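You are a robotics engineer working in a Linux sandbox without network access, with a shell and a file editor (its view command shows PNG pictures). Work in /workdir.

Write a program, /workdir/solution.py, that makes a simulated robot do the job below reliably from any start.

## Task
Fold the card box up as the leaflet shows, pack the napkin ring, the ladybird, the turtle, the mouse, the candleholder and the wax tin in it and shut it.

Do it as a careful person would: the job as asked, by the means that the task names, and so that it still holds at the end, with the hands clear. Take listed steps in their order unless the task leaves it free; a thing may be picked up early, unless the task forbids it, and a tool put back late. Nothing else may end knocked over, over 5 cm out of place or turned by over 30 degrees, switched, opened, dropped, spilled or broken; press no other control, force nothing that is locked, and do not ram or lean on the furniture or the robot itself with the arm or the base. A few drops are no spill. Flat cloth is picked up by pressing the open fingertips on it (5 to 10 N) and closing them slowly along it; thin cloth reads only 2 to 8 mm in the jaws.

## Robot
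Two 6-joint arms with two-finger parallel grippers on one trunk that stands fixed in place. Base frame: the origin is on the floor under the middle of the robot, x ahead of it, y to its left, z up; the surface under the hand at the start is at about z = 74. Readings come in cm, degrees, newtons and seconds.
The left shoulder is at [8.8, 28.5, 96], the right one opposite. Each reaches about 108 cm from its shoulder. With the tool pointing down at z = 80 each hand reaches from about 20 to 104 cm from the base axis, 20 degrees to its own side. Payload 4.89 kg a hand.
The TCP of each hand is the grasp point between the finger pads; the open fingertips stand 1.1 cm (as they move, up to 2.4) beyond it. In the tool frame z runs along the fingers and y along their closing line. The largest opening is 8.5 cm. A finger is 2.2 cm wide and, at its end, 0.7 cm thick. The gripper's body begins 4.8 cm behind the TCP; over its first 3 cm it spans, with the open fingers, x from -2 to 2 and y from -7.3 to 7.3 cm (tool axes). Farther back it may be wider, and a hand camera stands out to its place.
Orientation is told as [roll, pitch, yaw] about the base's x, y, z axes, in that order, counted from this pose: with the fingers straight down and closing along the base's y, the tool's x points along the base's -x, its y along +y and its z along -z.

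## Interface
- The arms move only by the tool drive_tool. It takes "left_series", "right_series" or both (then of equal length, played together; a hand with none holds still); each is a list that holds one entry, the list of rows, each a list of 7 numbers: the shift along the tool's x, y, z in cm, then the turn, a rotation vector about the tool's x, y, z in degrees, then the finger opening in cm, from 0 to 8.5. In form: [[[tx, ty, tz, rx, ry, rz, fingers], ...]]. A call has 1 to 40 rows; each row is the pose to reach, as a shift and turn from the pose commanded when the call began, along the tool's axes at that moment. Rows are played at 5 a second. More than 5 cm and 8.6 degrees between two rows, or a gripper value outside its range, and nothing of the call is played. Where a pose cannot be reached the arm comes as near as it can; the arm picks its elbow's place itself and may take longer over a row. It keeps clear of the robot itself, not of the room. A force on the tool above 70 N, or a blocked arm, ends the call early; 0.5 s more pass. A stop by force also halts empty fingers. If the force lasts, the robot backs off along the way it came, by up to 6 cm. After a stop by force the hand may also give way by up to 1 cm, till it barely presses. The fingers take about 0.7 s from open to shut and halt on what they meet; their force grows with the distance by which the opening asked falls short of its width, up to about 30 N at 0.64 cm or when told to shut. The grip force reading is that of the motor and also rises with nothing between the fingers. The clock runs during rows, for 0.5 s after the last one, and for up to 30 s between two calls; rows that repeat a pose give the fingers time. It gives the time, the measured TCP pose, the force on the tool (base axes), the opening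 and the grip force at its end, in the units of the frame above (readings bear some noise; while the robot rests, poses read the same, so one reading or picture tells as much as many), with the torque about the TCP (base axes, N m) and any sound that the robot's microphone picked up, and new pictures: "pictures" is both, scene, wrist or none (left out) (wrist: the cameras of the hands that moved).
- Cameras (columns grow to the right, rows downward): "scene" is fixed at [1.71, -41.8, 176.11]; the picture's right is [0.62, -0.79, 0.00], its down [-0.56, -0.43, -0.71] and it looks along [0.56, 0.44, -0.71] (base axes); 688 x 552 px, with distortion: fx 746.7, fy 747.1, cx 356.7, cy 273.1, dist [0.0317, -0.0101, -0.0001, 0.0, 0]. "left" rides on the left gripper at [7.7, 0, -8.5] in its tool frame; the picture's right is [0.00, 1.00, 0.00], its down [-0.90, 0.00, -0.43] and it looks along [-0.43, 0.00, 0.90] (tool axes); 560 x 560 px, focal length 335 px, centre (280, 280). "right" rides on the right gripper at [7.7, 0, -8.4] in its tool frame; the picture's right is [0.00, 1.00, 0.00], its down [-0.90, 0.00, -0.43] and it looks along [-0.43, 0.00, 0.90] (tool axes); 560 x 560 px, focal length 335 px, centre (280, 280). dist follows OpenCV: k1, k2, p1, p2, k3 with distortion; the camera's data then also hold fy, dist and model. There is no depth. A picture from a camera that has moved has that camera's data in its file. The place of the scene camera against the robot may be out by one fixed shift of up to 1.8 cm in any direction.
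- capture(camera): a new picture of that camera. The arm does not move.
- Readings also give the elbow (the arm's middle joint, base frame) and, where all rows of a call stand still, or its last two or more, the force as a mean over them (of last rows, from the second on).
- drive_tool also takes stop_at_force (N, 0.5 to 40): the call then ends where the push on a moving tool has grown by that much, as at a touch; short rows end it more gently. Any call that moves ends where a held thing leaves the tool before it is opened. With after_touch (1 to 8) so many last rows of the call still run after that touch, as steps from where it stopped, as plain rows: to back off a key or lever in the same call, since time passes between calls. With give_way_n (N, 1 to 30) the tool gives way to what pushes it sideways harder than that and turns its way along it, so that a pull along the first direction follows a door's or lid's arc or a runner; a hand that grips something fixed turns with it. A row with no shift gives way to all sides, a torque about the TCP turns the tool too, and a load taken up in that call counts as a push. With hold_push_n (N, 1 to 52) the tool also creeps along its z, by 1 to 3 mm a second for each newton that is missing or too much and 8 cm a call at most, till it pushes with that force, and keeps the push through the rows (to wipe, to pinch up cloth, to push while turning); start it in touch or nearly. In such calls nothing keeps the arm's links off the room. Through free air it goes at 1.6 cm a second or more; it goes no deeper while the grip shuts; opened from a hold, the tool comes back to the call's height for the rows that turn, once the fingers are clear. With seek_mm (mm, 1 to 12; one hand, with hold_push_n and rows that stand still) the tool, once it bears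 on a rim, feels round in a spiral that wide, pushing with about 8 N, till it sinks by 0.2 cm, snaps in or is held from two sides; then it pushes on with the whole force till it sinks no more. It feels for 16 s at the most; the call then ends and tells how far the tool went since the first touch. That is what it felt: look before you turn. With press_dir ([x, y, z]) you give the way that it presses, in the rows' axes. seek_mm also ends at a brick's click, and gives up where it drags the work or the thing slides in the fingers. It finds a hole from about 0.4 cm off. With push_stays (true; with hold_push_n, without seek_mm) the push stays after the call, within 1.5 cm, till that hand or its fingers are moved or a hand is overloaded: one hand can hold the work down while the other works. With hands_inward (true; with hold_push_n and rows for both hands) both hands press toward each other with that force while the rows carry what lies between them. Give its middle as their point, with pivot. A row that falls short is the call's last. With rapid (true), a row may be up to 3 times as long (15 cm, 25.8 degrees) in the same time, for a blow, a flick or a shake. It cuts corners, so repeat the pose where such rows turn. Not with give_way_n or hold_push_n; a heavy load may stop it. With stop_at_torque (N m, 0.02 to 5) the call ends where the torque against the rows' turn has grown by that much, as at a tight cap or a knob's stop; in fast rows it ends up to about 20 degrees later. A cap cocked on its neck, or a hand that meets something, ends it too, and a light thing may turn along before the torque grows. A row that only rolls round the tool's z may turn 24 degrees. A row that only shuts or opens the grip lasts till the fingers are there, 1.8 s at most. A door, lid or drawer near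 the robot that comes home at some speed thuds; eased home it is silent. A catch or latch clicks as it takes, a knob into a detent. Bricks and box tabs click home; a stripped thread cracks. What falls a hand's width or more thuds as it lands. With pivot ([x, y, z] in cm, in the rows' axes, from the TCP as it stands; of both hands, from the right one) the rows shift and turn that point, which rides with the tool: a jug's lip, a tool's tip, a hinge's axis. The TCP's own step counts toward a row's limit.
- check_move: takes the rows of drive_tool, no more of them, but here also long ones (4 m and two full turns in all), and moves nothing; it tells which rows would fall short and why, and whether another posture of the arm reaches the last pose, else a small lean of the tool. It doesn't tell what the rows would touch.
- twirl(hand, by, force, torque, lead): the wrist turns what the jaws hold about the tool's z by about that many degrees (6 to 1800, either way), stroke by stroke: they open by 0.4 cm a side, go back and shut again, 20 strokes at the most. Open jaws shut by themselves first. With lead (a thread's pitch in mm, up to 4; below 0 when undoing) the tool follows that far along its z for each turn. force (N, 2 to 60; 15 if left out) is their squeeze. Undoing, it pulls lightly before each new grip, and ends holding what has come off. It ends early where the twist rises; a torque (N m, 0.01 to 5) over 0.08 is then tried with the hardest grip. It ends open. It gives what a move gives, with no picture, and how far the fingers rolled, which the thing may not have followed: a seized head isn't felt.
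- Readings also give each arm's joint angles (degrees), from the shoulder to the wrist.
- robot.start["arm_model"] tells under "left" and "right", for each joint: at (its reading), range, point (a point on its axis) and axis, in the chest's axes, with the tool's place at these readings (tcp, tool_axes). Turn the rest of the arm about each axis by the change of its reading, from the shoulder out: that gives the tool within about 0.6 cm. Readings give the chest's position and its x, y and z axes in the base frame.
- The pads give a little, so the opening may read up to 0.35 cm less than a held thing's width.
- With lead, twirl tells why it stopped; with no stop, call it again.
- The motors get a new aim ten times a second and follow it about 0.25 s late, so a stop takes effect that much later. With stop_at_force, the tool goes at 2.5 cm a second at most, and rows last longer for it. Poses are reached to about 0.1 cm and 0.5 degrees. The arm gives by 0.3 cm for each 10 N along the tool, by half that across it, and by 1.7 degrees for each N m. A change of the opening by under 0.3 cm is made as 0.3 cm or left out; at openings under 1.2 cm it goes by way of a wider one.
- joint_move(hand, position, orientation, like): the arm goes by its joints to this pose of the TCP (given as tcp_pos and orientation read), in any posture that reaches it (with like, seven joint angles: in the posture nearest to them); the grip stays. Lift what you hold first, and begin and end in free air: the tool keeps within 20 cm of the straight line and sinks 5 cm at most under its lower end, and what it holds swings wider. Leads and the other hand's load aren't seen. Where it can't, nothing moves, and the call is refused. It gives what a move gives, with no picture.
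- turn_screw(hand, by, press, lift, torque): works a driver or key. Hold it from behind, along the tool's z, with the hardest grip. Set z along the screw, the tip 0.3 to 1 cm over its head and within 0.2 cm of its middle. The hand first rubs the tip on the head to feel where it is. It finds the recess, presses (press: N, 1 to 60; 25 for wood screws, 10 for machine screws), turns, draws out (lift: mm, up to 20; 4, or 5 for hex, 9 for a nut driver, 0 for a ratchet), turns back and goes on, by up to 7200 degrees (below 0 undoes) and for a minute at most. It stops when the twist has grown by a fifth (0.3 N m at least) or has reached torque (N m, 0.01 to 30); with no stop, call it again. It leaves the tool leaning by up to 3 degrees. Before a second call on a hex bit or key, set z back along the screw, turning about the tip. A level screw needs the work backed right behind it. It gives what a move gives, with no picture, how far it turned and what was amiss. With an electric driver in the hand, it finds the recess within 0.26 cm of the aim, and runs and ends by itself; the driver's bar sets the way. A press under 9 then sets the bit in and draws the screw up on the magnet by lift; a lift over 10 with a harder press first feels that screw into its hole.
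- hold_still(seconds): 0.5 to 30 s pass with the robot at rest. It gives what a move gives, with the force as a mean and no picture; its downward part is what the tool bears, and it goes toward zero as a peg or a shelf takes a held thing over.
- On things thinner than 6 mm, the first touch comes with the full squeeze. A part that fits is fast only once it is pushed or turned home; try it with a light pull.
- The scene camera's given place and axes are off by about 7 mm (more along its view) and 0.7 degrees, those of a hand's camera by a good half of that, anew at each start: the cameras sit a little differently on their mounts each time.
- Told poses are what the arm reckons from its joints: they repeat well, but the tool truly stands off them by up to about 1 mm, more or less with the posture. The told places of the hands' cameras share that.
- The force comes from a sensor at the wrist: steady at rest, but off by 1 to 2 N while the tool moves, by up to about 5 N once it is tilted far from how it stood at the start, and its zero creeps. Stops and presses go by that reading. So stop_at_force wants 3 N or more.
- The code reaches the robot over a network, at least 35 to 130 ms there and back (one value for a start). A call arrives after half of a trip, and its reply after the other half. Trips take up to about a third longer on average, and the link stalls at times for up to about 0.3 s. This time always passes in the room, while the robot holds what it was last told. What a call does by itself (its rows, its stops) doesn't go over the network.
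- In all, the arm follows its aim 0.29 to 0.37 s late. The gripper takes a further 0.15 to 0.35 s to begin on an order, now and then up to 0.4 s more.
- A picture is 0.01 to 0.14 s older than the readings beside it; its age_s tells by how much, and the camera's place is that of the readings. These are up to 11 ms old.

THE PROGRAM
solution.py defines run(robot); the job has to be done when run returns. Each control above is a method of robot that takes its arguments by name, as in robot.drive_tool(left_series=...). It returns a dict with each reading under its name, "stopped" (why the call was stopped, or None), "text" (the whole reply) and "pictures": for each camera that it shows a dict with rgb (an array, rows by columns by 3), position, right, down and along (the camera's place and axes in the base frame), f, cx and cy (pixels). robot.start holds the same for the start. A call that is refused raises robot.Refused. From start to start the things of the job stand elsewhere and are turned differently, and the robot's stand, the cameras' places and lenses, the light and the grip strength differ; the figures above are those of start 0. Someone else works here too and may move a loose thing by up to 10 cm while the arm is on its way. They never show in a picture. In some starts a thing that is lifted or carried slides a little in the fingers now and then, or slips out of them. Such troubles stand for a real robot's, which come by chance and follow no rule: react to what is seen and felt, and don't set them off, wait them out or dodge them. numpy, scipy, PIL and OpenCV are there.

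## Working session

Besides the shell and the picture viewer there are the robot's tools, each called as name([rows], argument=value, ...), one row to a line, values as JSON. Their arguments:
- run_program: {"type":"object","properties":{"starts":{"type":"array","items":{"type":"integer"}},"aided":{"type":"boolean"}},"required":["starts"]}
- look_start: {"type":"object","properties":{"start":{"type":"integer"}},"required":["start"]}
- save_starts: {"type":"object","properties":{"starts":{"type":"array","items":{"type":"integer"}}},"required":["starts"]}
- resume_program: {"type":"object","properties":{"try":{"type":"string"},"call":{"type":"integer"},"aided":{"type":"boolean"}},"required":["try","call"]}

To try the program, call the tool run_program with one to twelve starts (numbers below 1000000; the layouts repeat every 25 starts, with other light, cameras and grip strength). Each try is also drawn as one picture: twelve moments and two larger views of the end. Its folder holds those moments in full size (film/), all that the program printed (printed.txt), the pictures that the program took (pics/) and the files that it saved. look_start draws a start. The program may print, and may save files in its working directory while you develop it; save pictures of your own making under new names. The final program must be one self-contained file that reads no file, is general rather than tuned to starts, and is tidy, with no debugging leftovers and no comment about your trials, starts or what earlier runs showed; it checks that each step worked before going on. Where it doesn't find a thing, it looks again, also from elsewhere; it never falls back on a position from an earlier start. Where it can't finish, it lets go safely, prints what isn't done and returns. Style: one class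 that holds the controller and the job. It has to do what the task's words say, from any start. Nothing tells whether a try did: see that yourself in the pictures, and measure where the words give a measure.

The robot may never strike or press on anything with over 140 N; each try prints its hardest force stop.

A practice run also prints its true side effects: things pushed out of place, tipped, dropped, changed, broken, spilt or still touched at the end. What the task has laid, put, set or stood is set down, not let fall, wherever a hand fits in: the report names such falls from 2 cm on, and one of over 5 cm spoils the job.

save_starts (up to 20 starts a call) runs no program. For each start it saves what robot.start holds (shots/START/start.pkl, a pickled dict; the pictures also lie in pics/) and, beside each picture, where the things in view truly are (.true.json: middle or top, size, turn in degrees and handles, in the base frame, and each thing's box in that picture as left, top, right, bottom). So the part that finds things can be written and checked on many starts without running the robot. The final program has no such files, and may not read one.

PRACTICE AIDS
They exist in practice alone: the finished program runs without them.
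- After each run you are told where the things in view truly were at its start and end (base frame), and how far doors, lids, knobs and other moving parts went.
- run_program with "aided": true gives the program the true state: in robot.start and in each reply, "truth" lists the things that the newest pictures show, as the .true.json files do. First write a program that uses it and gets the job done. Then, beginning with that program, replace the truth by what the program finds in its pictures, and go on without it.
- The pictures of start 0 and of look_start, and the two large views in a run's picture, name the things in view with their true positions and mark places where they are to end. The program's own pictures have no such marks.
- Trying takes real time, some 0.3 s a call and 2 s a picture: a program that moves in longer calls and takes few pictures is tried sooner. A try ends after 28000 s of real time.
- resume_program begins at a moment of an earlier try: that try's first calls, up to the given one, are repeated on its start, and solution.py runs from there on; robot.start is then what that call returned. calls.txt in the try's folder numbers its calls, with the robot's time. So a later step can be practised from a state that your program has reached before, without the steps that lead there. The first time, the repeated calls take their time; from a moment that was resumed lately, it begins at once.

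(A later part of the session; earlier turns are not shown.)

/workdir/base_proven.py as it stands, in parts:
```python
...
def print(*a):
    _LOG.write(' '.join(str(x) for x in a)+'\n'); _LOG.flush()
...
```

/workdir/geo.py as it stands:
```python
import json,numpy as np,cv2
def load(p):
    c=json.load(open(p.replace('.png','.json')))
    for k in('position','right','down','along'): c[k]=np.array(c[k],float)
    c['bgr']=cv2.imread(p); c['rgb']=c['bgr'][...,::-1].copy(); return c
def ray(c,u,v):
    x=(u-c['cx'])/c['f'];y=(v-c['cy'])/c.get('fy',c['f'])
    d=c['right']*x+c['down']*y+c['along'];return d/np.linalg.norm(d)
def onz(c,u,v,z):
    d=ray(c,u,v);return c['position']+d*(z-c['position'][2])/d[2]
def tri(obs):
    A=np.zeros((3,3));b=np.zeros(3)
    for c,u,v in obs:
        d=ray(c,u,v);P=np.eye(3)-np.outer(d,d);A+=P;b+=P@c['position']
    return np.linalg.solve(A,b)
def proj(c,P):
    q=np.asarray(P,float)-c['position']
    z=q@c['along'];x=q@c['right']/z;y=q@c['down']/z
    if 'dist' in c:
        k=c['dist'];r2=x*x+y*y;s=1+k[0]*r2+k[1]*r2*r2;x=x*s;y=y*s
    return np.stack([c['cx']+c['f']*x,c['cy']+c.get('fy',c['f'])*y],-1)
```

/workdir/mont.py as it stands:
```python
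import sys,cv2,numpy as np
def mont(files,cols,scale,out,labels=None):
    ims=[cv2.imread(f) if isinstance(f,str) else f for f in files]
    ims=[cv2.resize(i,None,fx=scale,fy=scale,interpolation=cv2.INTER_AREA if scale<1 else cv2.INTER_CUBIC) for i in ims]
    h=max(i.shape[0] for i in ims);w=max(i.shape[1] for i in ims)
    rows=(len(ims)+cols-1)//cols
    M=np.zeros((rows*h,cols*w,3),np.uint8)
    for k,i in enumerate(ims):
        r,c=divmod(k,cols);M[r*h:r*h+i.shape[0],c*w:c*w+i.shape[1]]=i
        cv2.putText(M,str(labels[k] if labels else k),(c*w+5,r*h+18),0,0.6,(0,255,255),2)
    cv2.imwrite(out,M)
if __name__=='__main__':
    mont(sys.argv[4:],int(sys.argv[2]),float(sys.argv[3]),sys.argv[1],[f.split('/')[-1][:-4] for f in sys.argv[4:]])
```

```bash
cd /workdir && cat base_proven.py
```

```text
import numpy as np, cv2, pickle, time
from scipy.spatial.transform import Rotation as Rot, Slerp
_LOG=open('log.txt','w')
def print(*a):
    _LOG.write(' '.join(str(x) for x in a)+'\n'); _LOG.flush()
np.set_printoptions(suppress=True,linewidth=200)
R0=np.diag([-1.,1.,-1.])
H=('left','right')
def rpy(r,p,y): return Rot.from_euler('xyz',[r,p,y],degrees=True).as_matrix()@R0
def rot(ax,a):
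    ax=np.array(ax,float); return Rot.from_rotvec(ax/np.linalg.norm(ax)*a,degrees=True).as_matrix()
def tip_out(g):
    return np.interp(g,[0,2,4,6,7.5,8.5],[2.42,2.38,2.2,1.86,1.46,1.1])
class Ctl:
    def __init__(s,robot):
        s.robot=robot; s.last=robot.start; s.arm=pickle.load(open('/workdir/shots/3/start.pkl','rb'))['arm_model'] if 'arm_model' not in robot.start else robot.start['arm_model']; s.show=H
        s.cmd={}
        for h in H: s.sync(h)
        s.grip={h:float(np.clip(s.last[h+'_width'],0,8.5)) for h in H}
        s.T={}; s.mute=[]; s.data=[]
        s.note(robot.start)
    def keep(s,h,g):
        p,R=s.meas(h); s.cmd[h]=(p-s.comp(h)@np.array(s.last[h+"_force"]),R); s.grip[h]=g
    def note(s,r):
        s.last=r
        for t in r.get('truth',[]): s.T[t['name']]=t
    def meas(s,h): return (np.array(s.last[h+'_tcp_pos'],float),rpy(*s.last[h+'_orientation']))
    def sync(s,h): s.cmd[h]=s.meas(h)
    def frame(s):
        b=s.T['card box']; s.O=np.array([*b['centre'][:2],74.0]); s.yaw=b['yaw']; s.B=rot([0,0,1],s.yaw)
    def W(s,u,v,z): return s.O+s.B@np.array([u,v,z],float)
    def ori(s,yaw=0,lean=0,toward=0):
        "hand body leans by lean toward box direction (deg from +u)"
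        t=np.radians(toward)
        return s.B@rot([-np.sin(t),np.cos(t),0],lean)@rpy(0,0,yaw)
    def tip(s,uvz,R,g=0,off=(0,0)):
        "pose whose fingertip point (offset in tool x,y) is at uvz"
        return (s.W(*uvz)-R@np.array([off[0],off[1],tip_out(g)]),R,g)
    def play(s,paths,pics='none',step=4.0,turn=8.0,**kw):
        "paths: hand -> list of (p,R,g); same length for both"
        hs=list(paths); n=len(paths[hs[0]]); dense={h:[] for h in hs}
        prev={h:(*s.cmd[h],s.grip[h]) for h in hs}
        for i in range(n):
            m=1
            for h in hs:
                p0,Ra,_=prev[h];p,R,g=paths[h][i]
                m=max(m,np.ceil(np.linalg.norm(p-p0)/step-1e-6),np.ceil(np.degrees(Rot.from_matrix(Ra.T@R).magnitude())/turn-1e-6))
            m=int(m)
            for h in hs:
                p0,Ra,g0=prev[h];p,R,g=paths[h][i];rv=Rot.from_matrix(Ra.T@R).as_rotvec()
                for k in range(1,m+1):
                    f=k/m; dense[h].append((p0+(p-p0)*f,Ra@Rot.from_rotvec(rv*f).as_matrix(),g0+(g-g0)*f))
                prev[h]=paths[h][i]
        N=len(dense[hs[0]])
        for a in range(0,N,40):
            args={}
            for h in hs:
                p0,Rc=s.cmd[h]
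                args[h+'_series']=[[[*map(float,Rc.T@(p-p0)),*map(float,Rot.from_matrix(Rc.T@R).as_rotvec(degrees=True)),float(np.clip(g,0,8.5))] for p,R,g in dense[h][a:a+40]]]
            r=s.robot.drive_tool(**args,pictures=pics if a+40>=N else 'none',**kw); s.note(r)
            for h in hs:
                p,R,g=dense[h][a:a+40][-1]; s.cmd[h]=(p,R); s.grip[h]=g
                pm,Rm=s.meas(h)
                if not r['stopped'] and not kw: s.data.append((h,p,R,pm,Rm,r[h+'_force'],r[h+'_torque'],r[h+'_joint angles'])); pickle.dump(s.data,open('data.pkl','wb'))
                if r['stopped'] or 'hold_push_n' in kw or np.linalg.norm(pm-p)>1.2+0.05*np.linalg.norm(r[h+'_force']):
                    if not r['stopped'] and 'hold_push_n' not in kw: print('SHORT',h,np.round(pm-p,2), r['text'][:200] if not r['text'].startswith('time') else r['text'][-200:])
                    s.sync(h)
            if r['stopped']:
                if 'left the tool' in r['stopped']: return s.play({h:paths[h][-1:] for h in hs},pics,step,turn,**kw)
                if 'stop_at_force' not in kw: print('STOP',r['stopped'])
                break
        return r
    def go(s,h,*poses,**kw): return s.play({h:list(poses)},**kw)
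    def up(s,h,dz,**kw):
        p,R=s.cmd[h]; return s.go(h,(p+[0,0,dz],R,s.grip[h]),**kw)
    def tipnow(s,h):
        p,R=s.meas(h); return s.B.T@(p+R[:,2]*tip_out(s.last[h+'_width'])-s.O)
    def F(s,h): return s.B.T@np.array(s.last[h+'_force'])
    def rep(s,tag=''):
        tr=s.last.get('truth',[])
        a=' '.join('%s=%.0f'%(''.join(w[0] for w in t['name'].split()[2:]).upper() if t['name'] not in('card box lid',) else 'LID',t['now']) for t in sorted(tr,key=lambda t:t['name']) if 'now' in t and abs(t['now'])>0.6 and not any(w in t['name'] for w in s.mute))
        b=s.T['card box']
        for t in tr:
            if t['name']=='card box lid' and abs(t['now'])>1:
                q=rot([0,0,1],b['yaw']).T@(np.array(t['centre'])-[*b['centre'][:2],74.15]); be=np.radians(t['now'])
                a+=' bw=%.0f'%np.degrees(np.arctan2(q[2],q[1]-8.65)-np.arctan2(8.15*np.sin(be),4.82+8.15*np.cos(be)))
        print('%-8s t=%.0f'%(tag,s.last['time']),*['%s%s F%s g%.2f/%.0f'%(h[0],np.round(s.tipnow(h),2),np.round(s.F(h),1),s.last[h+'_width'],s.last[h+'_grip_force']) for h in s.show],a,'box',b['centre'][:2],b['yaw'],b['tilt'] or '', *[l for l in s.last['text'].split('\n') if not l.startswith(('time','left','right','chest','truth'))])
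    def hold(s,h,n=15,rows=4):
        p,R=s.cmd[h]
        r=s.go(h,*[(p,R,s.grip[h])]*rows,hold_push_n=n,push_stays=True,press_dir=[float(x) for x in R.T@[0,0,-1.]])
        return r
    def wait(s,t): s.note(s.robot.hold_still(seconds=t))
    def comp(s,h):
        m=s.arm[h]; q=s.last[h+'_joint angles']; R=np.eye(3); t=np.zeros(3); ax=[];pt=[]
        for i in (0,1,3,4,5,6):
            a=np.array(m['axis'][i]);c=np.array(m['point'][i]); ax.append(R@a); pt.append(R@c+t)
            Q=rot(a,q[i]-m['at'][i]); t=t+R@(c-Q@c); R=R@Q
        J=np.cross(ax,R@m['tcp']+t-np.array(pt)).T/100; z=s.meas(h)[1][:,2]
        return 0.1*(J*[.36,.33,.25,1.6,1.5,1.5])@J.T+0.0158*np.eye(3)+0.013*np.outer(z,z)
    def press(s,h,uv,R,g,N,lat=(0,0),z=0.3):
        p,R,g=s.tip((*uv,z+1.1*abs(R[2,0])),R,g)
        s.go(h,(p+[0,0,0.5],R,g))
        q=p-s.comp(h)@s.B@np.array([*lat,N])
        s.go(h,(p,R,g),(q,R,g),step=0.4)
    def force(s,h,Fd):
        p,R=s.cmd[h]; e=np.array(s.last[h+'_force'])-s.B@np.array(Fd,float)
        q=p+s.comp(h)@e
        s.go(h,(q,R,s.grip[h]),(q,R,s.grip[h]))
    def flap(s,h,c0,out,L,yaw,top,F=15,lean=2,dwell=4):
        c0=np.array(c0,float); out=np.array(out,float)
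        R=s.ori(yaw,lean,np.degrees(np.arctan2(-out[1],-out[0]))); inn=R.T@s.B@np.r_[-out,0]
        off=(0,0.65*np.sign(inn[1]))
        T=lambda r,z:s.tip((*(c0+out*r),z),R,0,off)
        push=lambda: s.F(h)[:2]@out
        s.go(h,T(L+0.9,7),T(L+0.9,0.8))
        Fd=s.B@np.r_[out*F,5]; d=-s.comp(h)@Fd
        sh=lambda P,d:(P[0]+d,*P[1:])
        s.go(h,T(L+0.8,-0.1),T(L+0.2,-0.1),sh(T(L-0.2,0),d),step=0.3)
        for i in range(6):
            e=np.array(s.last[h+'_force'])-Fd; eb=s.B.T@e
            if abs(push()-F)<2.5 and -3<eb[2]<4: break
            eb=np.r_[out*(eb[:2]@out),eb[2]]; dd=s.comp(h)@s.B@eb; d=d+dd
            s.go(h,sh(T(L-0.2,0),d),sh(T(L-0.2,0),d))
        s.rep('push %d'%i)
        d=d+s.comp(h)@[0,0,s.F(h)[2]]; z=0; d0=d.copy()
        for z1 in np.linspace(0,L*0.72,6)[1:]:
            s.go(h,*[sh(T(np.sqrt(L*L-x*x)-0.2,x),d) for x in np.linspace(z,z1,7)[1:]]); z=z1
            if push()<2: s.rep('POP'); return False
            d=d-s.B@np.r_[out,0]*np.clip((F-push())/30,-0.05,0.1)
        pre=0.2-(s.B.T@d)[:2]@out
        s.rep('lift')
        def arc(a):
            A=np.radians(a); rr=L-np.interp(a,[100,125],[0.4,0.9]); pp=pre*np.interp(a,[50,80],[1,0])
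            if a<90: return T(L*np.cos(A)+0.15*np.sin(A)-pp,0.15+L*np.sin(A)-0.15*np.cos(A)-np.interp(a,[46,65],[0.05,0.4]))
            return T(rr*np.cos(A)+0.15*np.sin(A),0.15+rr*np.sin(A)-0.15*np.cos(A))
        s.go(h,*[arc(a) for a in np.arange(49,top,4)],arc(top)); s.rep('top')
        if dwell: s.wait(dwell); s.rep('dwell')
        if top>90: s.go(h,*[arc(a) for a in np.linspace(top,80,6)],T(2,L+3))
        else: s.go(h,T(L+0.2,3.5),T(L+1.2,2),step=1)
        s.rep('rel')
    def ear(s,h,su,sv,top,R,dwell=2,r=3.4,z=2.5,a0=-55):
        hinge=np.array([su*9.15,sv*8.32]); Rb=s.B.T@R
        def P(a,z=z):
            A=np.radians(a); e=np.array([-su*np.sin(A),sv*np.cos(A)]); n=np.array([su*np.cos(A),sv*np.sin(A)])
            nx,ny,nz=np.abs(Rb.T@np.r_[n,0]); sup=max(1.1*nx+0.65*ny,0.75*nx+1.3*ny)
            return s.tip((*(hinge+r*e+(0.15+sup)*n),z),R)
        s.go(h,P(a0,8),P(a0))
        s.go(h,*[P(a) for a in np.linspace(a0,top,20)],*[P(top)]*int(dwell*5+1)); s.rep('top')
        s.go(h,*[P(a) for a in np.linspace(top,65,6)],P(65,8)); s.rep('rel')
    def front2(s,h):
        R=s.ori(0,2,90)
        def T(v,z,g=0): return s.tip((0,v-8.65,z),R,g,(0,g/2+0.65))
        s.go(h,T(-11.3,0.15),step=1); x=-10.6
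        for i in range(8):
            s.go(h,T(x,0.15),step=0.3)
            if -s.F(h)[1]>4: break
            x+=0.2
        dx=x+10.5; s.rep('find %.2f'%dx)
        def E(el,drop,r=9.6): return (-r*np.cos(np.radians(el))-0.62+dx,max(0.1,0.15+r*np.sin(np.radians(el))-drop),0)
        for P in (E(20,1.6,9.75),E(30,1.6,9.65),E(40,1.8,9.6),E(52,2.1),E(65,2.3),(-2.2,7.3,0),(0,7.8,1.5),(2,7.6,3),(3.3,6.8,4.6),(4.2,5.2,4.6)):
            s.go(h,T(*P),step=0.4); s.rep('up')
            if P[0]>1 and -s.F(h)[1]<1 and s.F(h)[2]<1: return
        S=lambda z,g,vo=-8.85:s.tip((0,vo+g/2,z),s.ori(0),g)
        s.go(h,S(4,4.2,-9.2),S(3.2,3.9),step=0.4); s.rep('down')
        s.go(h,S(2.2,3.5),step=0.3); s.rep('down')
        s.go(h,*[S(z,g) for z,g in zip(np.linspace(2.2,1.5,8),np.linspace(3.3,1.6,8))]); s.rep('close')
        p,R,_=S(1.3,1.0); s.go(h,(p,R,1.2),*[(p,R,0)]*6); s.rep('shut')
        s.go(h,*[(p,R,3)]*3); s.rep('open')
        s.go(h,S(8,3,-9.8)); s.rep('up')
    def lift(s,h,c0,out,L,yaw,top=48,F=15,lean=2):
        c0=np.array(c0,float); out=np.array(out,float)
        R=s.ori(yaw,lean,np.degrees(np.arctan2(-out[1],-out[0]))); inn=R.T@s.B@np.r_[-out,0]
        off=(0,0.65*np.sign(inn[1]))
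        V=lambda r,z:s.B@np.r_[out*r,z]
        T=lambda r,z:s.tip((*(c0+out*r),z),R,0,off)
        FF=lambda:np.array([s.F(h)[:2]@out,s.F(h)[2]])
        s.go(h,T(L+0.9,7),T(L+0.9,0.8))
        C=s.comp(h); d=-C@V(F,5)
        sh=lambda P,d:(P[0]+d,*P[1:])
        s.go(h,T(L+0.8,-0.1),T(L+0.2,-0.1),sh(T(L-0.2,0),d),step=0.3)
        for i in range(6):
            e=FF()-[F,5]
            if abs(e[0])<2.5 and -3<e[1]<4: break
            d=d+C@V(*e)
            s.go(h,sh(T(L-0.2,0),d),sh(T(L-0.2,0),d))
        s.rep('push %d'%i)
        p0=s.cmd[h][0]+C@V(*FF()); dr=0
        def P(a):
            A=np.radians(a); er=np.array([np.cos(A),np.sin(A)]); et=np.array([np.sin(A),-np.cos(A)])
            f=F*er+min(a/3,5)*et
            return (p0+V(*((L+dr)*er+0.15*et-[L,-0.15]))-C@V(*f),R,0)
        s.go(h,P(0)); a0=0
        for a in (8,16,26,37,top):
            s.go(h,*[P(x) for x in np.linspace(a0,a,7)[1:]]); a0=a
            A=np.radians(a); fr=FF()@[np.cos(A),np.sin(A)]; ft=FF()@[np.sin(A),-np.cos(A)]
            s.rep('l%d %.0f %.0f'%(a,fr,ft))
            if fr<3: break
            dr+=np.clip((fr-F)/30,-0.1,0.05)
        s.go(h,T(L+0.2,L*0.72),T(L+1.6,2),step=1)
        s.rep('rel')
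        return a
    def crease(s,h,c0,out,L,yaw,top,dwell=4,a0=20):
        c0=np.array(c0,float); out=np.array(out,float); R=s.ori(yaw)
        T=lambda r,z:s.tip((*(c0+out*r),z),R)
        def arc(a):
            A=np.radians(a); er=np.array([np.cos(A),np.sin(A)]); et=np.array([np.sin(A),-np.cos(A)])
            e=np.array([0,0.15])+L*er+0.15*et
            if a<=90: return T(e[0]+1.2-np.interp(a,[20,60],[0.3,0.2]),max(0.15,e[1]-np.interp(a,[20,60],[1.5,1.9])))
            rr=L-np.interp(a,[90,130],[1.9,0.9])
            sup=max(0,(0.75*et[0]-1.0*et[1]))
            q=np.array([0,0.15])+rr*er+(0.15+sup-0.15)*et
            return T(q[0]+0.45,q[1])
        s.go(h,T(L+1.9,2),T(L+1.9,0.15),step=2)
        for b0,b1 in ((a0,40),(40,60),(60,90),(90,130),(130,top)):
            s.go(h,*[arc(a) for a in np.arange(b0,b1,4)],arc(b1),step=0.5); s.rep('c%d'%b1)
        s.wait(dwell); s.rep('dwell')
        s.go(h,*[arc(a) for a in np.linspace(top,80,6)],T(2.5,L+3)); s.rep('rel')
    def front3(s,h):
        R=s.ori(0,2,90)
        def T(v,z,g=0): return s.tip((0,v-8.65,z),R,g,(0,g/2+0.65))
        s.go(h,T(-11.3,0.15),step=1); x=-10.6
        for i in range(8):
            s.go(h,T(x,0.15),step=0.3)
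            if -s.F(h)[1]>4: break
            x+=0.2
        dx=x+10.5; s.rep('find %.2f'%dx)
        def E(el,drop,r=9.6): return (-r*np.cos(np.radians(el))-0.62+dx,max(0.1,0.15+r*np.sin(np.radians(el))-drop),0)
        s.go(h,*[T(*P) for P in (E(20,1.6,9.75),E(30,1.6,9.65),E(40,1.8,9.6),E(52,2.1),E(65,2.3))],step=0.5); s.rep('up')
        for P in ((-2.2,7.3,0),(0,7.8,1.5),(2,7.6,3),(3.3,6.8,4.6),(4.2,5.2,4.6)):
            s.go(h,T(*P),step=0.4); s.rep('up')
    def roll(s,h):
        R=s.ori(0); C=s.comp(h)
        def S(a,fz,rr=4.0,vo=-8.85):
            A=np.radians(a); vi=-7.96+rr*np.cos(A)+0.15*np.sin(A); z=4.97-rr*np.sin(A)+0.15*np.cos(A); g=vi-vo
            p,_,g=s.tip((0,vo+g/2,z),R,g); return (p-C@[0,0,fz],R,g)
        for a,fz,vo in ((10,7,-9.3),(25,9,-9.0),(40,9,-8.85),(52,8,-8.85),(62,6,-8.85),(70,2,-8.85)):
            s.go(h,S(a,fz,vo=vo),step=0.3); s.rep('roll%d'%a)
        for g,z in ((1.8,1.3),(1.3,1.5),(0,1.6)):
            p,_,_=s.tip((0,-8.3,z),R,1.2); s.go(h,*[(p,R,g)]*4); s.rep('shut')
        s.go(h,*[(p,R,3)]*3); s.rep('open')
        s.go(h,s.tip((0,-8.3,8),R,3)); s.rep('up')
    def lid(s,LF=58):
        c=s
        Rr=c.ori(0,40,-90)
        c.go('right',c.tip((0,-7.9,7),Rr))
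        c.press('right',(0,-7.9),Rr,0,15,(0,0),z=5.4); c.frame(); c.rep('hold')
        def G(a,g,back=0):
            A=np.radians(a); M=np.array([[np.cos(A),-np.sin(A)],[np.sin(A),np.cos(A)]]); f=np.radians(LF)
            v,z=np.array([8.65,0.15])+M@(np.array([21.11,0])+(2.2+back)*np.array([np.cos(f),np.sin(f)]))
            p,R,_=c.tip((0,v,z),c.ori(0,a+LF-90,-90),0); return p,R,g
        h='left'
        c.go(h,G(0,2.5,5),G(0,2.5),*[G(0,0)]*5,step=2); c.rep('pinch')
        c.go(h,*[G(x,0) for x in np.linspace(0,70,18)[1:]]); c.rep('a70')
        c.wait(2)
        c.go(h,*[G(x,0) for x in np.linspace(70,28,8)]); c.rep('back')
        c.go(h,*[G(28,3)]*4,G(28,3,6)); c.rep('rel'); c.show=['left']
        R=c.ori(90,50,90)
        c.go(h,c.tip((0,34,20),c.ori(45)),c.tip((0,34,8),R)); c.rep('free')
        c.go(h,c.tip((0,32,1.8),R),c.tip((0,26.5,1.8),R)); c.rep('under')
        xb=(c.B.T@R[:,0])[1:]
        def P(a):
            A=np.radians(a); er=np.array([np.cos(A),np.sin(A)]); et=np.array([np.sin(A),-np.cos(A)])
            be=np.radians(np.interp(a,[20,70],[0,10])); al=min(A-be,np.pi/2)
            q=np.array([8.65,0.15])+4.82*np.array([np.cos(al),np.sin(al)])+(np.interp(a,[30,90,105,150],[13,10,10,10.5]))*er+(0.15+1.1*abs(xb@et))*et
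            return c.tip((0,*q),R)
        a0=12
        for a in (55,95,125,142):
            c.go(h,*[P(x) for x in np.linspace(a0,a,10)[1:]]); c.rep('p%d'%a); a0=a
        c.up('right',1); c.go('right',c.tip((0,-16,9),Rr))
        c.go(h,*[P(x) for x in np.linspace(a0,152,5)[1:]]); c.rep('p152'); c.frame()
    def tuck(s,LF=58):
        c=s; h='right'; c.show=H; R=c.ori(90,50,90); Rr=c.ori(0,35,-90)
        def Q(t,f,gap=0,r=2.2):
            T=np.radians(t); A=np.radians(t+f); e=np.array([np.cos(A),np.sin(A)]); n=np.array([np.sin(A),-np.cos(A)])
            q=np.array([8.65,4.97])+16.29*np.array([np.cos(T),np.sin(T)])+r*e+(0.15+gap+0.45*abs(n@(c.B.T@Rr[:,1])[1:]))*n
            return c.tip((0,*q),Rr)
        c.go(h,c.tip((0,-15,15),Rr),Q(152,LF,2.5)); c.rep('near')
        c.go(h,Q(152,LF,0),Q(154,LF+8,0),step=0.5); c.rep('take')
        c.go('left',c.tip((0,3,14),R),c.tip((0,12,9),R),c.tip((0,11,3.2),R)); c.rep('left off'); c.frame()
        c.go('left',c.tip((0,8.8+0.7-0.05,3.2),R),step=0.5); c.rep('stop')
        t0,f0=154,LF+8
        for t,f in ((157,80),(160,92),(163,103),(166,104),(168.5,101),(170.5,98)):
            c.go(h,*[Q(a,b) for a,b in zip(np.linspace(t0,t,5)[1:],np.linspace(f0,f,5)[1:])]); c.rep('t%d'%t); t0,f0=t,f
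        c.go(h,Q(t0,f0,1.5),step=0.5); c.rep('off')
        c.go(h,c.tip((0,-10,11),Rr),c.tip((0,-6,10),Rr)); c.rep('over')
        for z in (7.5,6.5,6,5.6,5.3,5.0):
            c.go(h,c.tip((0,-6.5,z),Rr),step=0.4); c.rep('press')
        c.up(h,1); c.rep('up'); c.up(h,8); c.wait(3); c.rep('up')
        c.go('left',c.tip((0,14,5),R),c.tip((0,14,20),R)); c.wait(5); c.rep('free')
        c.go('right',c.tip((0,-24,19),Rr))
        c.go('left',c.tip((0,0,24),c.ori(0),8.5),pics='both'); c.rep('end')
    def shut(s,LF=58):
        c=s; h='left'; Rr=c.ori(0,40,-90); R=c.ori(0,48,90); c.show=['left']
        c.go(h,c.tip((0,34,18),c.ori(0)),c.tip((0,34,8),R)); c.rep('free')
        c.go(h,c.tip((0,32,1.5),R),c.tip((0,26.5,1.5),R)); c.rep('under')
        yb=(c.B.T@R[:,1])[1:]; G=7.0
        def P(a):
            A=np.radians(a); er=np.array([np.cos(A),np.sin(A)]); et=np.array([np.sin(A),-np.cos(A)])
            be=np.radians(np.interp(a,[20,70],[0,8])); al=min(A-be,np.pi/2); g=np.interp(a,[58,85],[0,G])
            q=np.array([8.65,0.15])+4.82*np.array([np.cos(al),np.sin(al)])+(np.interp(a,[55,98,140],[13.7,6.3,6.6]))*er+(0.15+0.33*abs(yb@et))*et
            return c.tip((0,*q),R,g,(0,-g/2-0.33))
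        def K(t,dv=0):
            T=np.radians(t); lam=180+np.degrees(np.arcsin((0.15-(0.15*np.sin(T)+0.97*np.cos(T)))/G))-t
            return c.tip((0,8.8+dv,4.0),c.ori(0,lam,90),G,(0,G/2))
        a0=10
        for a in (35,55,75,98,120,138):
            c.go(h,*[P(x) for x in np.linspace(a0,a,8)[1:]]); c.rep('p%d'%a); a0=a
        c.go(h,K(142),K(145)); c.rep('k145')
        c.up('right',1); c.go('right',c.tip((0,-16,9),Rr))
        c.go(h,*[K(t) for t in np.linspace(145,162,6)]); c.rep('k162'); c.show=H
        def Q(t,f,gap=0,r=2.8):
            T=np.radians(t); A=np.radians(t+f); e=np.array([np.cos(A),np.sin(A)]); n=np.array([np.sin(A),-np.cos(A)])
            q=np.array([8.65,4.97])+16.29*np.array([np.cos(T),np.sin(T)])+r*e+(0.15+gap)*n
            return c.tip((0,*q),Rr,0,(0,0.45))
        c.go('right',c.tip((0,-14,13),Rr),Q(162,LF,1.5)); c.rep('near')
        for f0,f1 in ((LF,80),(80,95),(95,110)):
            c.go('right',*[Q(162,f) for f in np.linspace(f0,f1,5)]); c.rep('f%d'%f1)
        for t,f,r in ((165,107,2.8),(167,104,2.7),(170,100,1.9),(173,97,1.1)):
            c.play({'left':[K(t)],'right':[Q(t,f,0,r)]},step=0.25,turn=1); c.rep('t%d'%t)
        c.go('right',c.tip((0,-11,7),Rr),step=1); c.rep('off')
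        for t in (176,179):
            c.go(h,K(t),turn=1); c.rep('k%d'%t)
        c.go('right',c.tip((0,-10,9),Rr),c.tip((0,-7.2,7),Rr)); c.rep('over')
        for z in (5.8,5.4,5.0):
            c.go('right',c.tip((0,-7.2,z),Rr),step=0.4); c.rep('press')
        c.go(h,c.tip((0,9.8,4.5),c.ori(0,15,90),G,(0,G/2)),c.tip((0,14,20),c.ori(0),G)); c.rep('left off')
        c.up('right',1); c.rep('up'); c.up('right',8); c.wait(10); c.rep('up')
        c.go('right',c.tip((0,-24,19),Rr))
        c.go('left',c.tip((0,0,24),c.ori(0),8.5),pics='both'); c.rep('end')
```

```bash
cd /workdir && ls runs/038_start0/pics/ && python3 mont.py v/m.png 4 0.7 runs/038_start0/pics/*.png
```

```text
000_left.json
000_left.png
000_right.json
000_right.png
000_scene.json
000_scene.png
001_left.json
001_left.png
001_right.json
001_right.png
001_scene.json
001_scene.png
002_left.json
002_left.png
002_right.json
002_right.png
003_left.json
003_left.png
004_left.json
004_left.png
007_right.json
007_right.png
008_right.json
008_right.png
010_right.json
010_right.png
```

View /workdir/v/m.png

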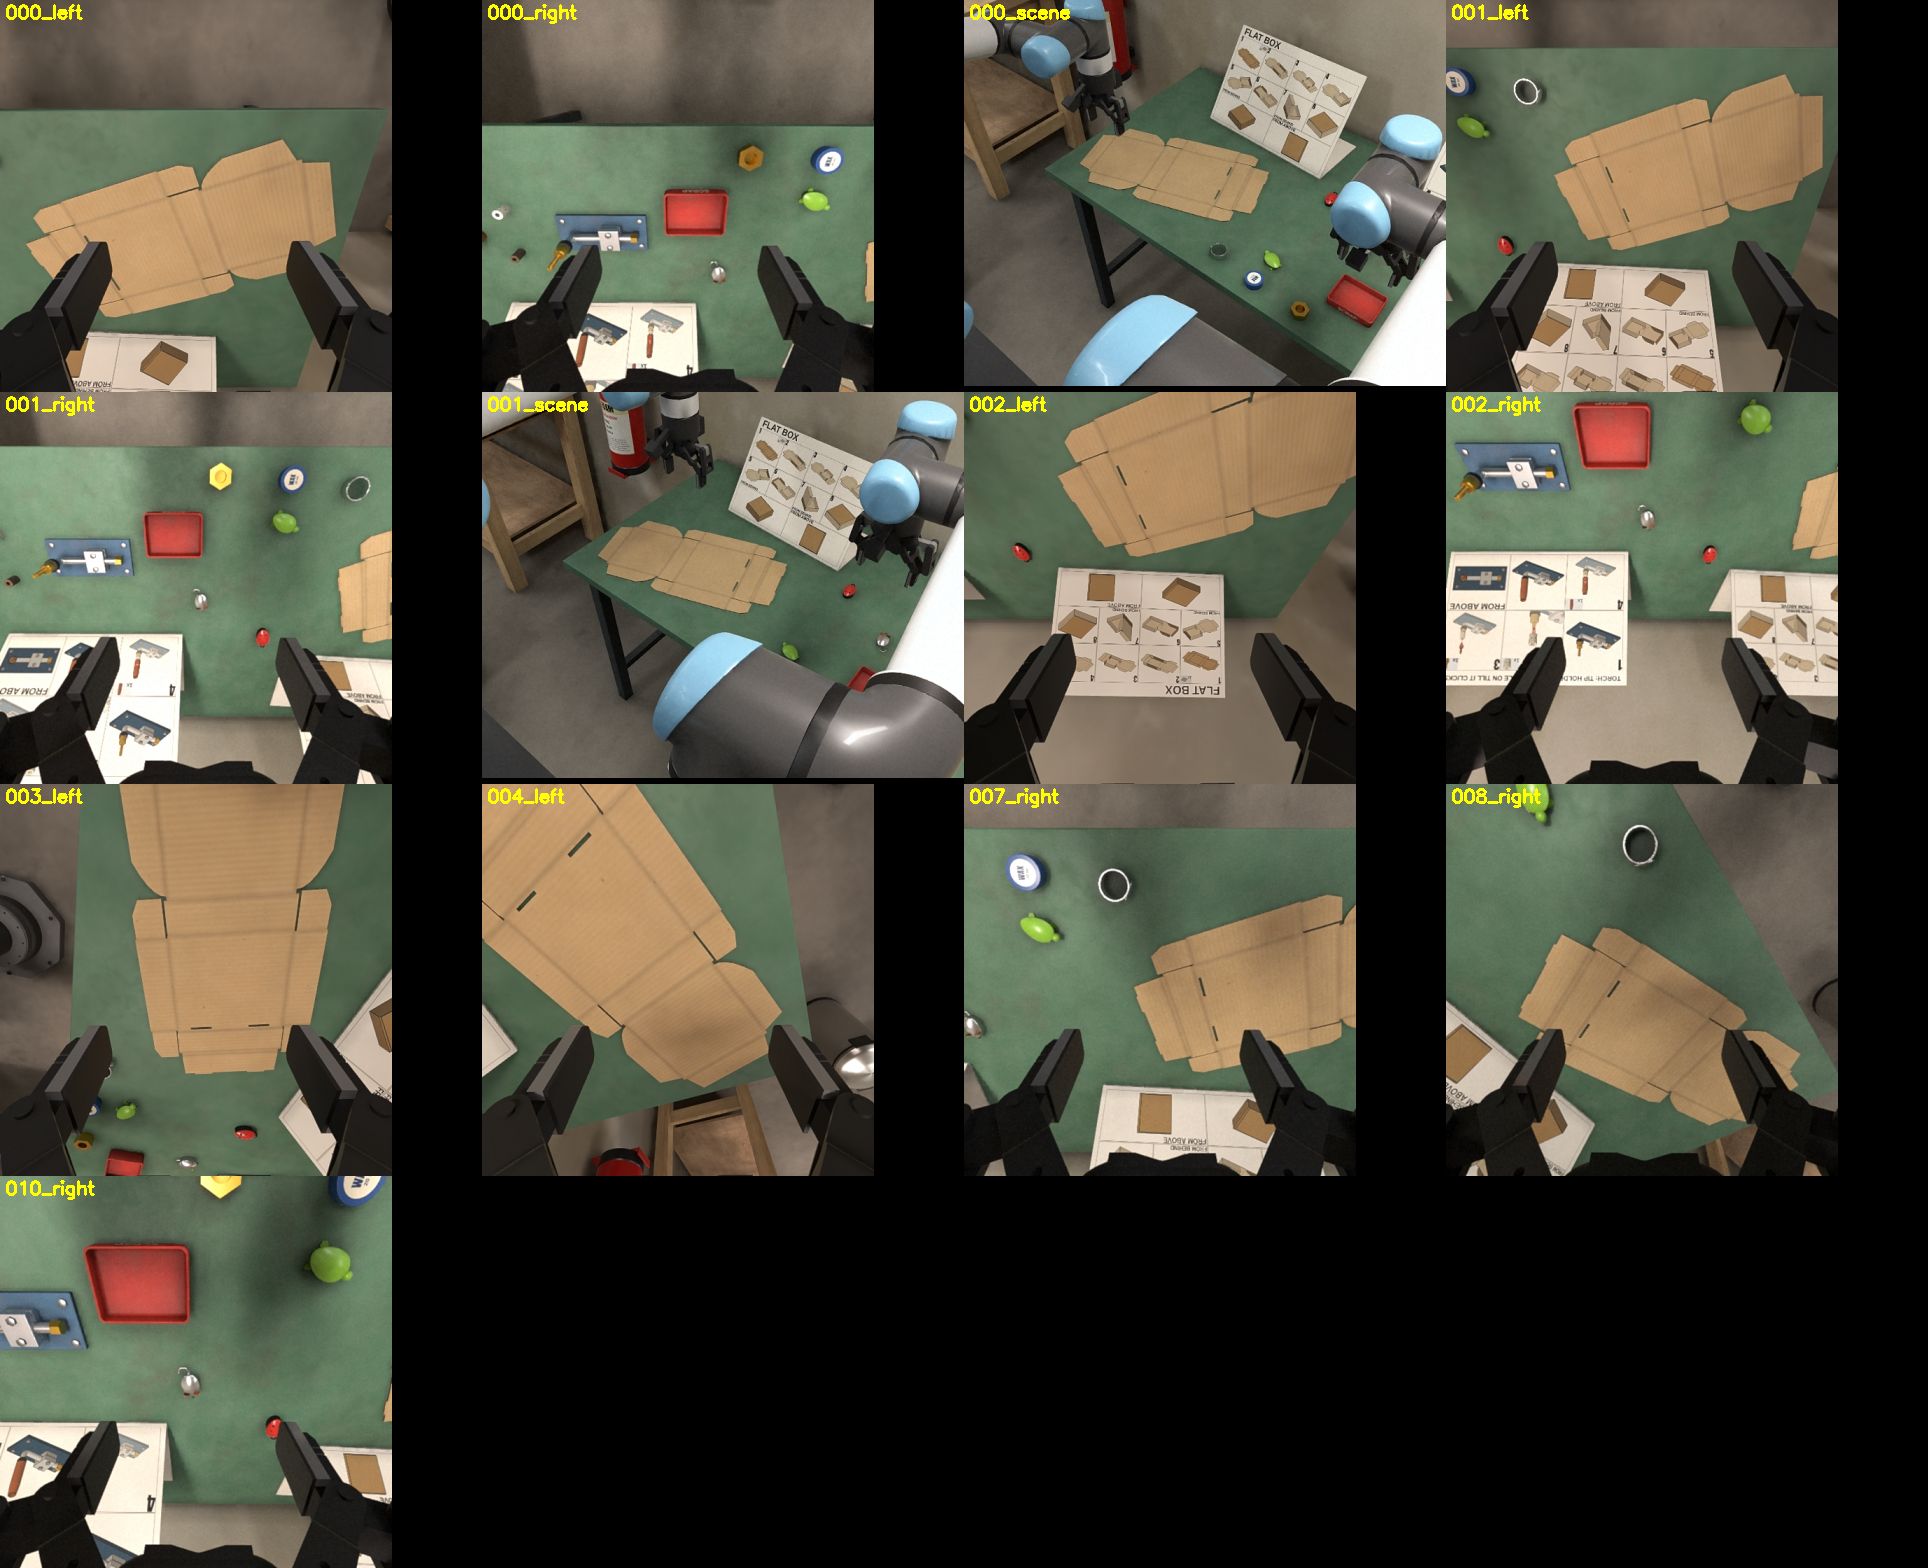

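```bash
cd /workdir && python3 mont.py v/m.png 6 0.57 $(for k in 1 2 4 5 6 9 11 12 16 20 22; do echo runs/038_start$k/pics/001_right.png runs/038_start$k/pics/001_left.png; done); cat runs/038_start0/pics/001_left.json
```

```text
{"position": [64.25, 27.88, 120.35], "right": [-0.0014, 1.0, -0.0001], "down": [0.903, 0.0013, 0.4297], "along": [0.4297, 0.0005, -0.903], "f": 335.0, "cx": 280.0, "cy": 280.0, "age_s": 0.038}
```

View /workdir/v/m.png

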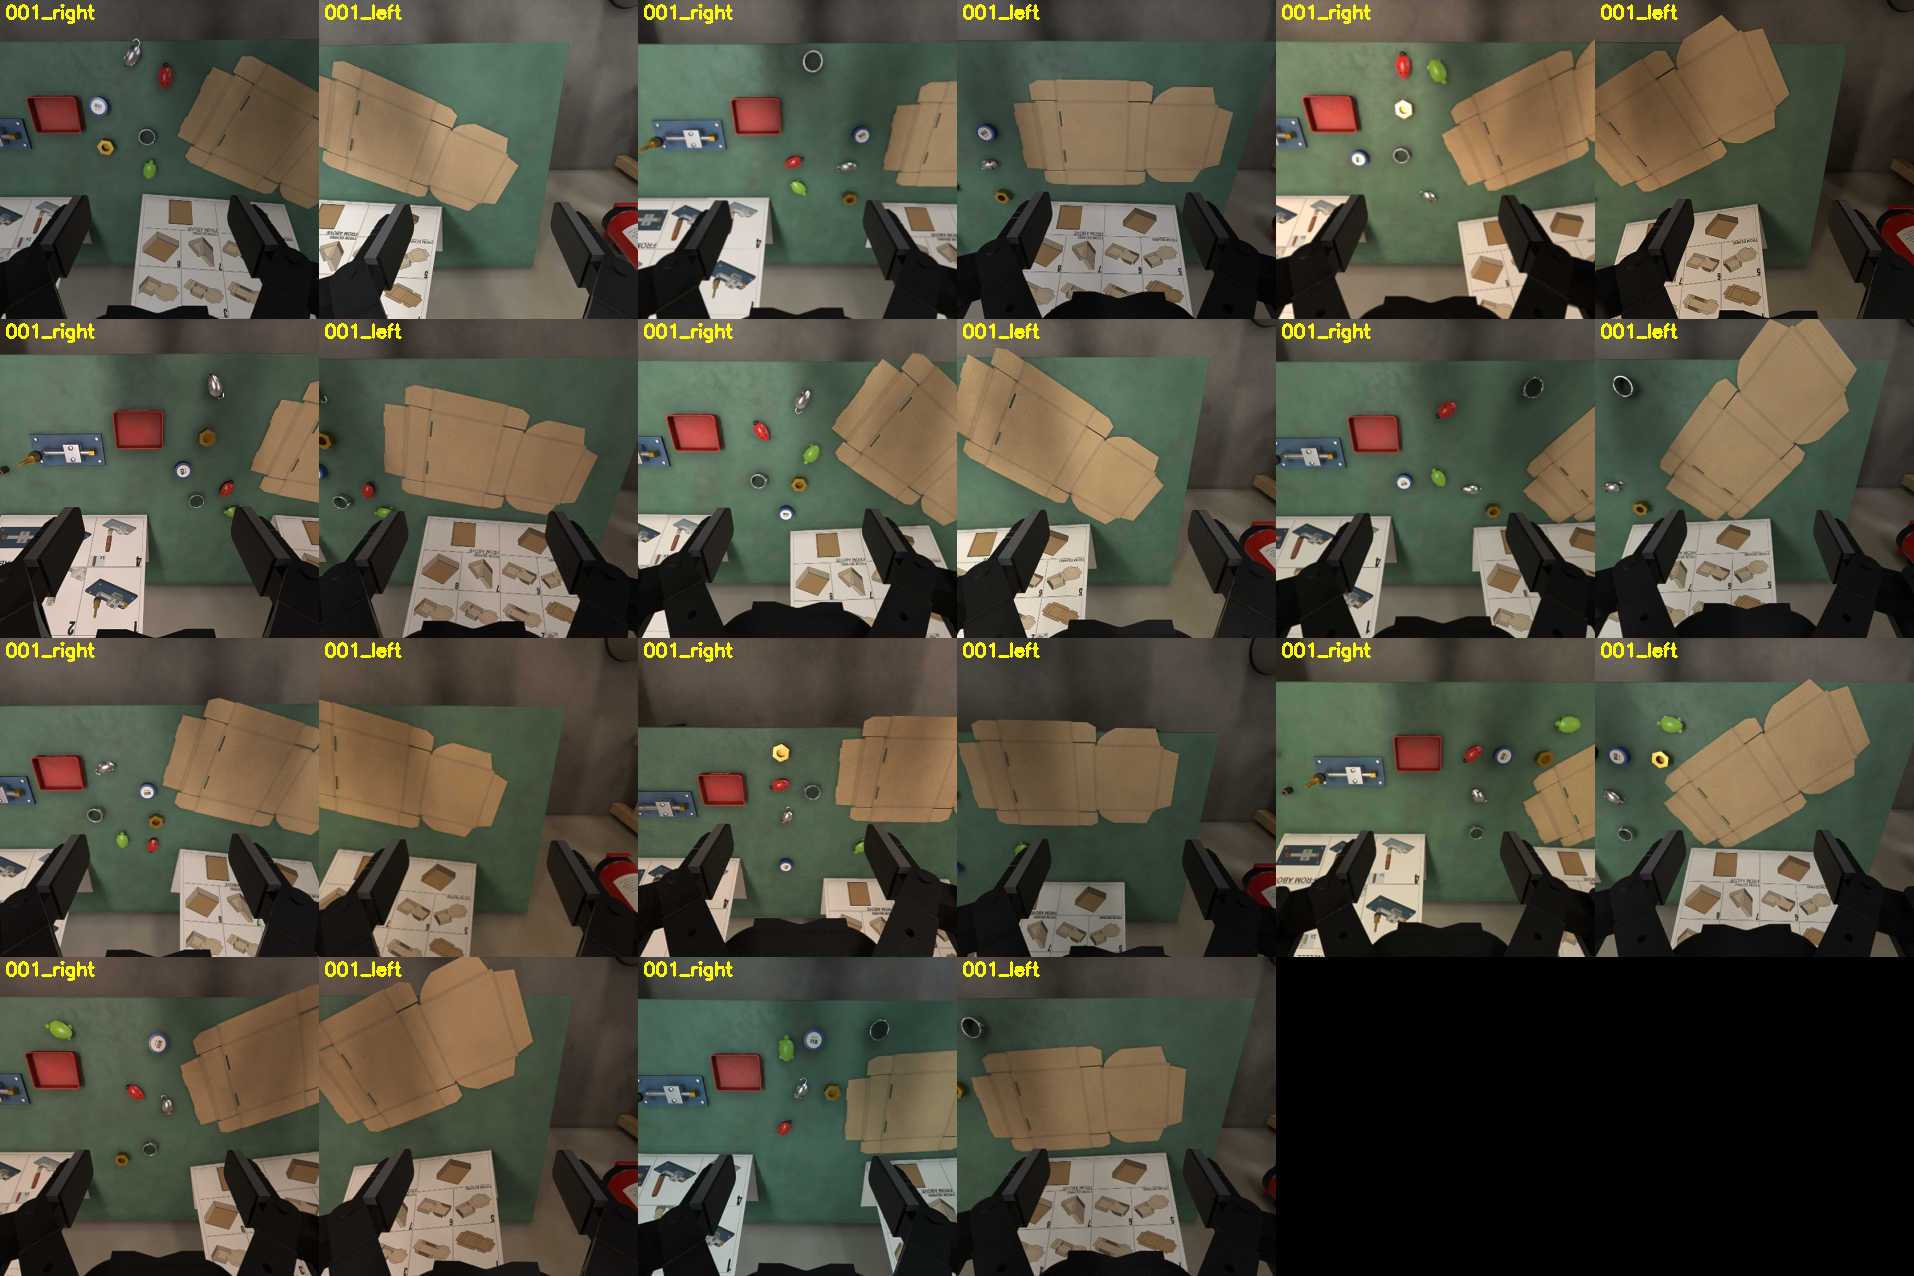

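```bash
cd /workdir
cat > col.py <<'E'
import geo,json,numpy as np,cv2,glob,pickle
def truth(k):
    T={}
    for f in glob.glob('shots/%d/pics/*.true.json'%(k%25)):
        for t in json.load(open(f))['things']: T[t['name']]=t
    return T
if __name__=='__main__':
  for k in (0,1,2,4,5,6,9,11,12,16,20,22):
    T=truth(k); b=T['card box']; out='%2d'%k
    for h in('left','right'):
        c=geo.load('runs/038_start%d/pics/001_%s.png'%(k,h)); im=cv2.GaussianBlur(c['rgb'].astype(np.float32),(0,0),1)+2
        L=np.log(im); ab=np.dstack([L[...,0]-L[...,1],L[...,2]-L[...,1],im[...,1]])[:340]
        g=ab[(ab[...,0]<-0.2)]
        ca=ab[(ab[...,0]>g[:,0].mean()+0.4)&(ab[...,1]<np.median(g[:,1])-0.08)]
        out+=' | T %s %s C %s %s'%(np.round(np.median(g,0),2),np.round(g.std(0),2),np.round(np.median(ca,0),2),np.round(ca.std(0)[:2],2))
        fl=np.median(ab[:30].reshape(-1,3),0); out+=' F %s'%np.round(fl,2)
    print(out)
  for k in range(0,25,4):
    s=pickle.load(open('shots/%d/start.pkl'%k,'rb'))
    for h in ('left','right'):
        c=s[h]; R=np.diag([-1,1,-1.]); print(k,h,np.round(R.T@(np.array(c['position'])-s[h+'_tcp_pos']),2),np.round(R.T@c['along'],3),np.round(R.T@c['right'],3),c['f'],c['cx'],c['cy'],s[h+'_tcp_pos'],s[h+'_orientation'], s['arm_model'][h]['point'][0])
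E
python3 -c "
import numpy as np; np.set_printoptions(suppress=True,linewidth=250)
exec(open('col.py').read())"
```

```text
 0 | T [ -0.21  -0.26 100.48] [ 0.04  0.22 16.35] C [  0.24  -0.35 144.6 ] [0.01 0.01] F [ 0.12 -0.13 94.48] | T [ -0.22  -0.24 137.28] [ 0.02  0.11 20.36] C [  0.21  -0.33 186.36] [0.03 0.11] F [  0.1   -0.12 123.02]
 1 | T [ -0.26  -0.17 113.26] [0.02 0.01 8.97] C [  0.18  -0.28 135.28] [0.01 0.01] F [ 0.04 -0.05 98.28] | T [-0.26 -0.16 80.36] [ 0.03  0.09 11.78] C [ 0.2  -0.29 83.65] [0.11 0.08] F [ 0.05 -0.05 63.35]
 2 | T [-0.27 -0.16 79.77] [ 0.04  0.05 11.51] C [  0.17  -0.27 118.21] [0.01 0.02] F [ 0.04 -0.04 72.88] | T [-0.25 -0.18 99.77] [ 0.03  0.09 22.73] C [  0.17  -0.29 131.76] [0.04 0.07] F [ 0.05 -0.07 83.52]
 4 | T [-0.21 -0.31 71.23] [0.01 0.01 3.42] C [  0.28  -0.41 100.3 ] [0.01 0.02] F [ 0.15 -0.18 59.37] | T [-0.21 -0.31 97.19] [ 0.02  0.38 28.93] C [  0.28  -0.39 116.  ] [0.18 0.03] F [ 0.14 -0.16 94.48]
 5 | T [-0.22 -0.22 78.89] [0.03 0.07 9.64] C [  0.23  -0.32 117.6 ] [0.03 0.09] F [ 0.11 -0.1  73.48] | T [-0.21 -0.22 88.12] [ 0.02  0.09 18.03] C [  0.24  -0.32 123.36] [0.1  0.18] F [ 0.12 -0.1  78.77]
 6 | T [ -0.25  -0.22 111.71] [0.02 0.01 8.94] C [  0.2   -0.33 136.8 ] [0.01 0.01] F [ 0.07 -0.11 95.81] | T [ -0.23  -0.21 120.08] [ 0.02  0.1  18.18] C [  0.21  -0.33 116.44] [0.1  0.08] F [ 0.07 -0.1  95.42]
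 9 | T [-0.26 -0.21 84.22] [ 0.03  0.02 10.61] C [  0.18  -0.32 129.16] [0.02 0.07] F [ 0.05 -0.09 78.8 ] | T [-0.24 -0.24 89.44] [ 0.02  0.09 18.36] C [  0.2   -0.35 114.44] [0.14 0.13] F [ 0.07 -0.12 78.37]
11 | T [-0.21 -0.34 80.07] [0.01 0.01 3.16] C [  0.29  -0.42 106.  ] [0.01 0.02] F [ 0.16 -0.2  72.09] | T [ -0.22  -0.23 100.51] [ 0.02  0.12 13.44] C [  0.24  -0.34 111.03] [0.12 0.09] F [ 0.11 -0.11 81.24]
12 | T [-0.27 -0.23 69.99] [0.02 0.02 4.97] C [ 0.2  -0.33 94.34] [0.01 0.01] F [ 0.07 -0.11 61.02] | T [-0.21 -0.26 96.55] [ 0.01  0.15 11.83] C [  0.27  -0.37 111.59] [0.11 0.05] F [ 0.14 -0.15 77.77]
16 | T [-0.24 -0.22 85.23] [ 0.03  0.1  14.85] C [  0.2   -0.33 132.79] [0.02 0.07] F [ 0.07 -0.1  84.58] | T [-0.23 -0.29 95.67] [ 0.02  0.11 17.57] C [  0.21  -0.4  131.45] [0.13 0.22] F [ 0.09 -0.17 81.37]
20 | T [-0.21 -0.3  75.29] [0.01 0.01 3.3 ] C [  0.29  -0.38 100.78] [0.01 0.01] F [ 0.16 -0.16 73.74] | T [-0.21 -0.3  72.02] [ 0.02  0.44 41.05] C [ 0.3  -0.39 84.51] [0.2  0.05] F [ 0.16 -0.14 71.99]
22 | T [-0.25 -0.23 75.54] [0.02 0.02 9.31] C [  0.21  -0.34 105.52] [0.01 0.04] F [ 0.08 -0.11 65.87] | T [-0.35 -0.17 93.64] [ 0.03  0.11 15.81] C [  0.1   -0.28 110.31] [0.02 0.11] F [-0.04 -0.05 74.36]Traceback (most recent call last):
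  File "<string>", line 3, in <module>
    exec(open('col.py').read())
    ~~~~^^^^^^^^^^^^^^^^^^^^^^^
  File "<string>", line 21, in <module>
KeyError: 'left'
```

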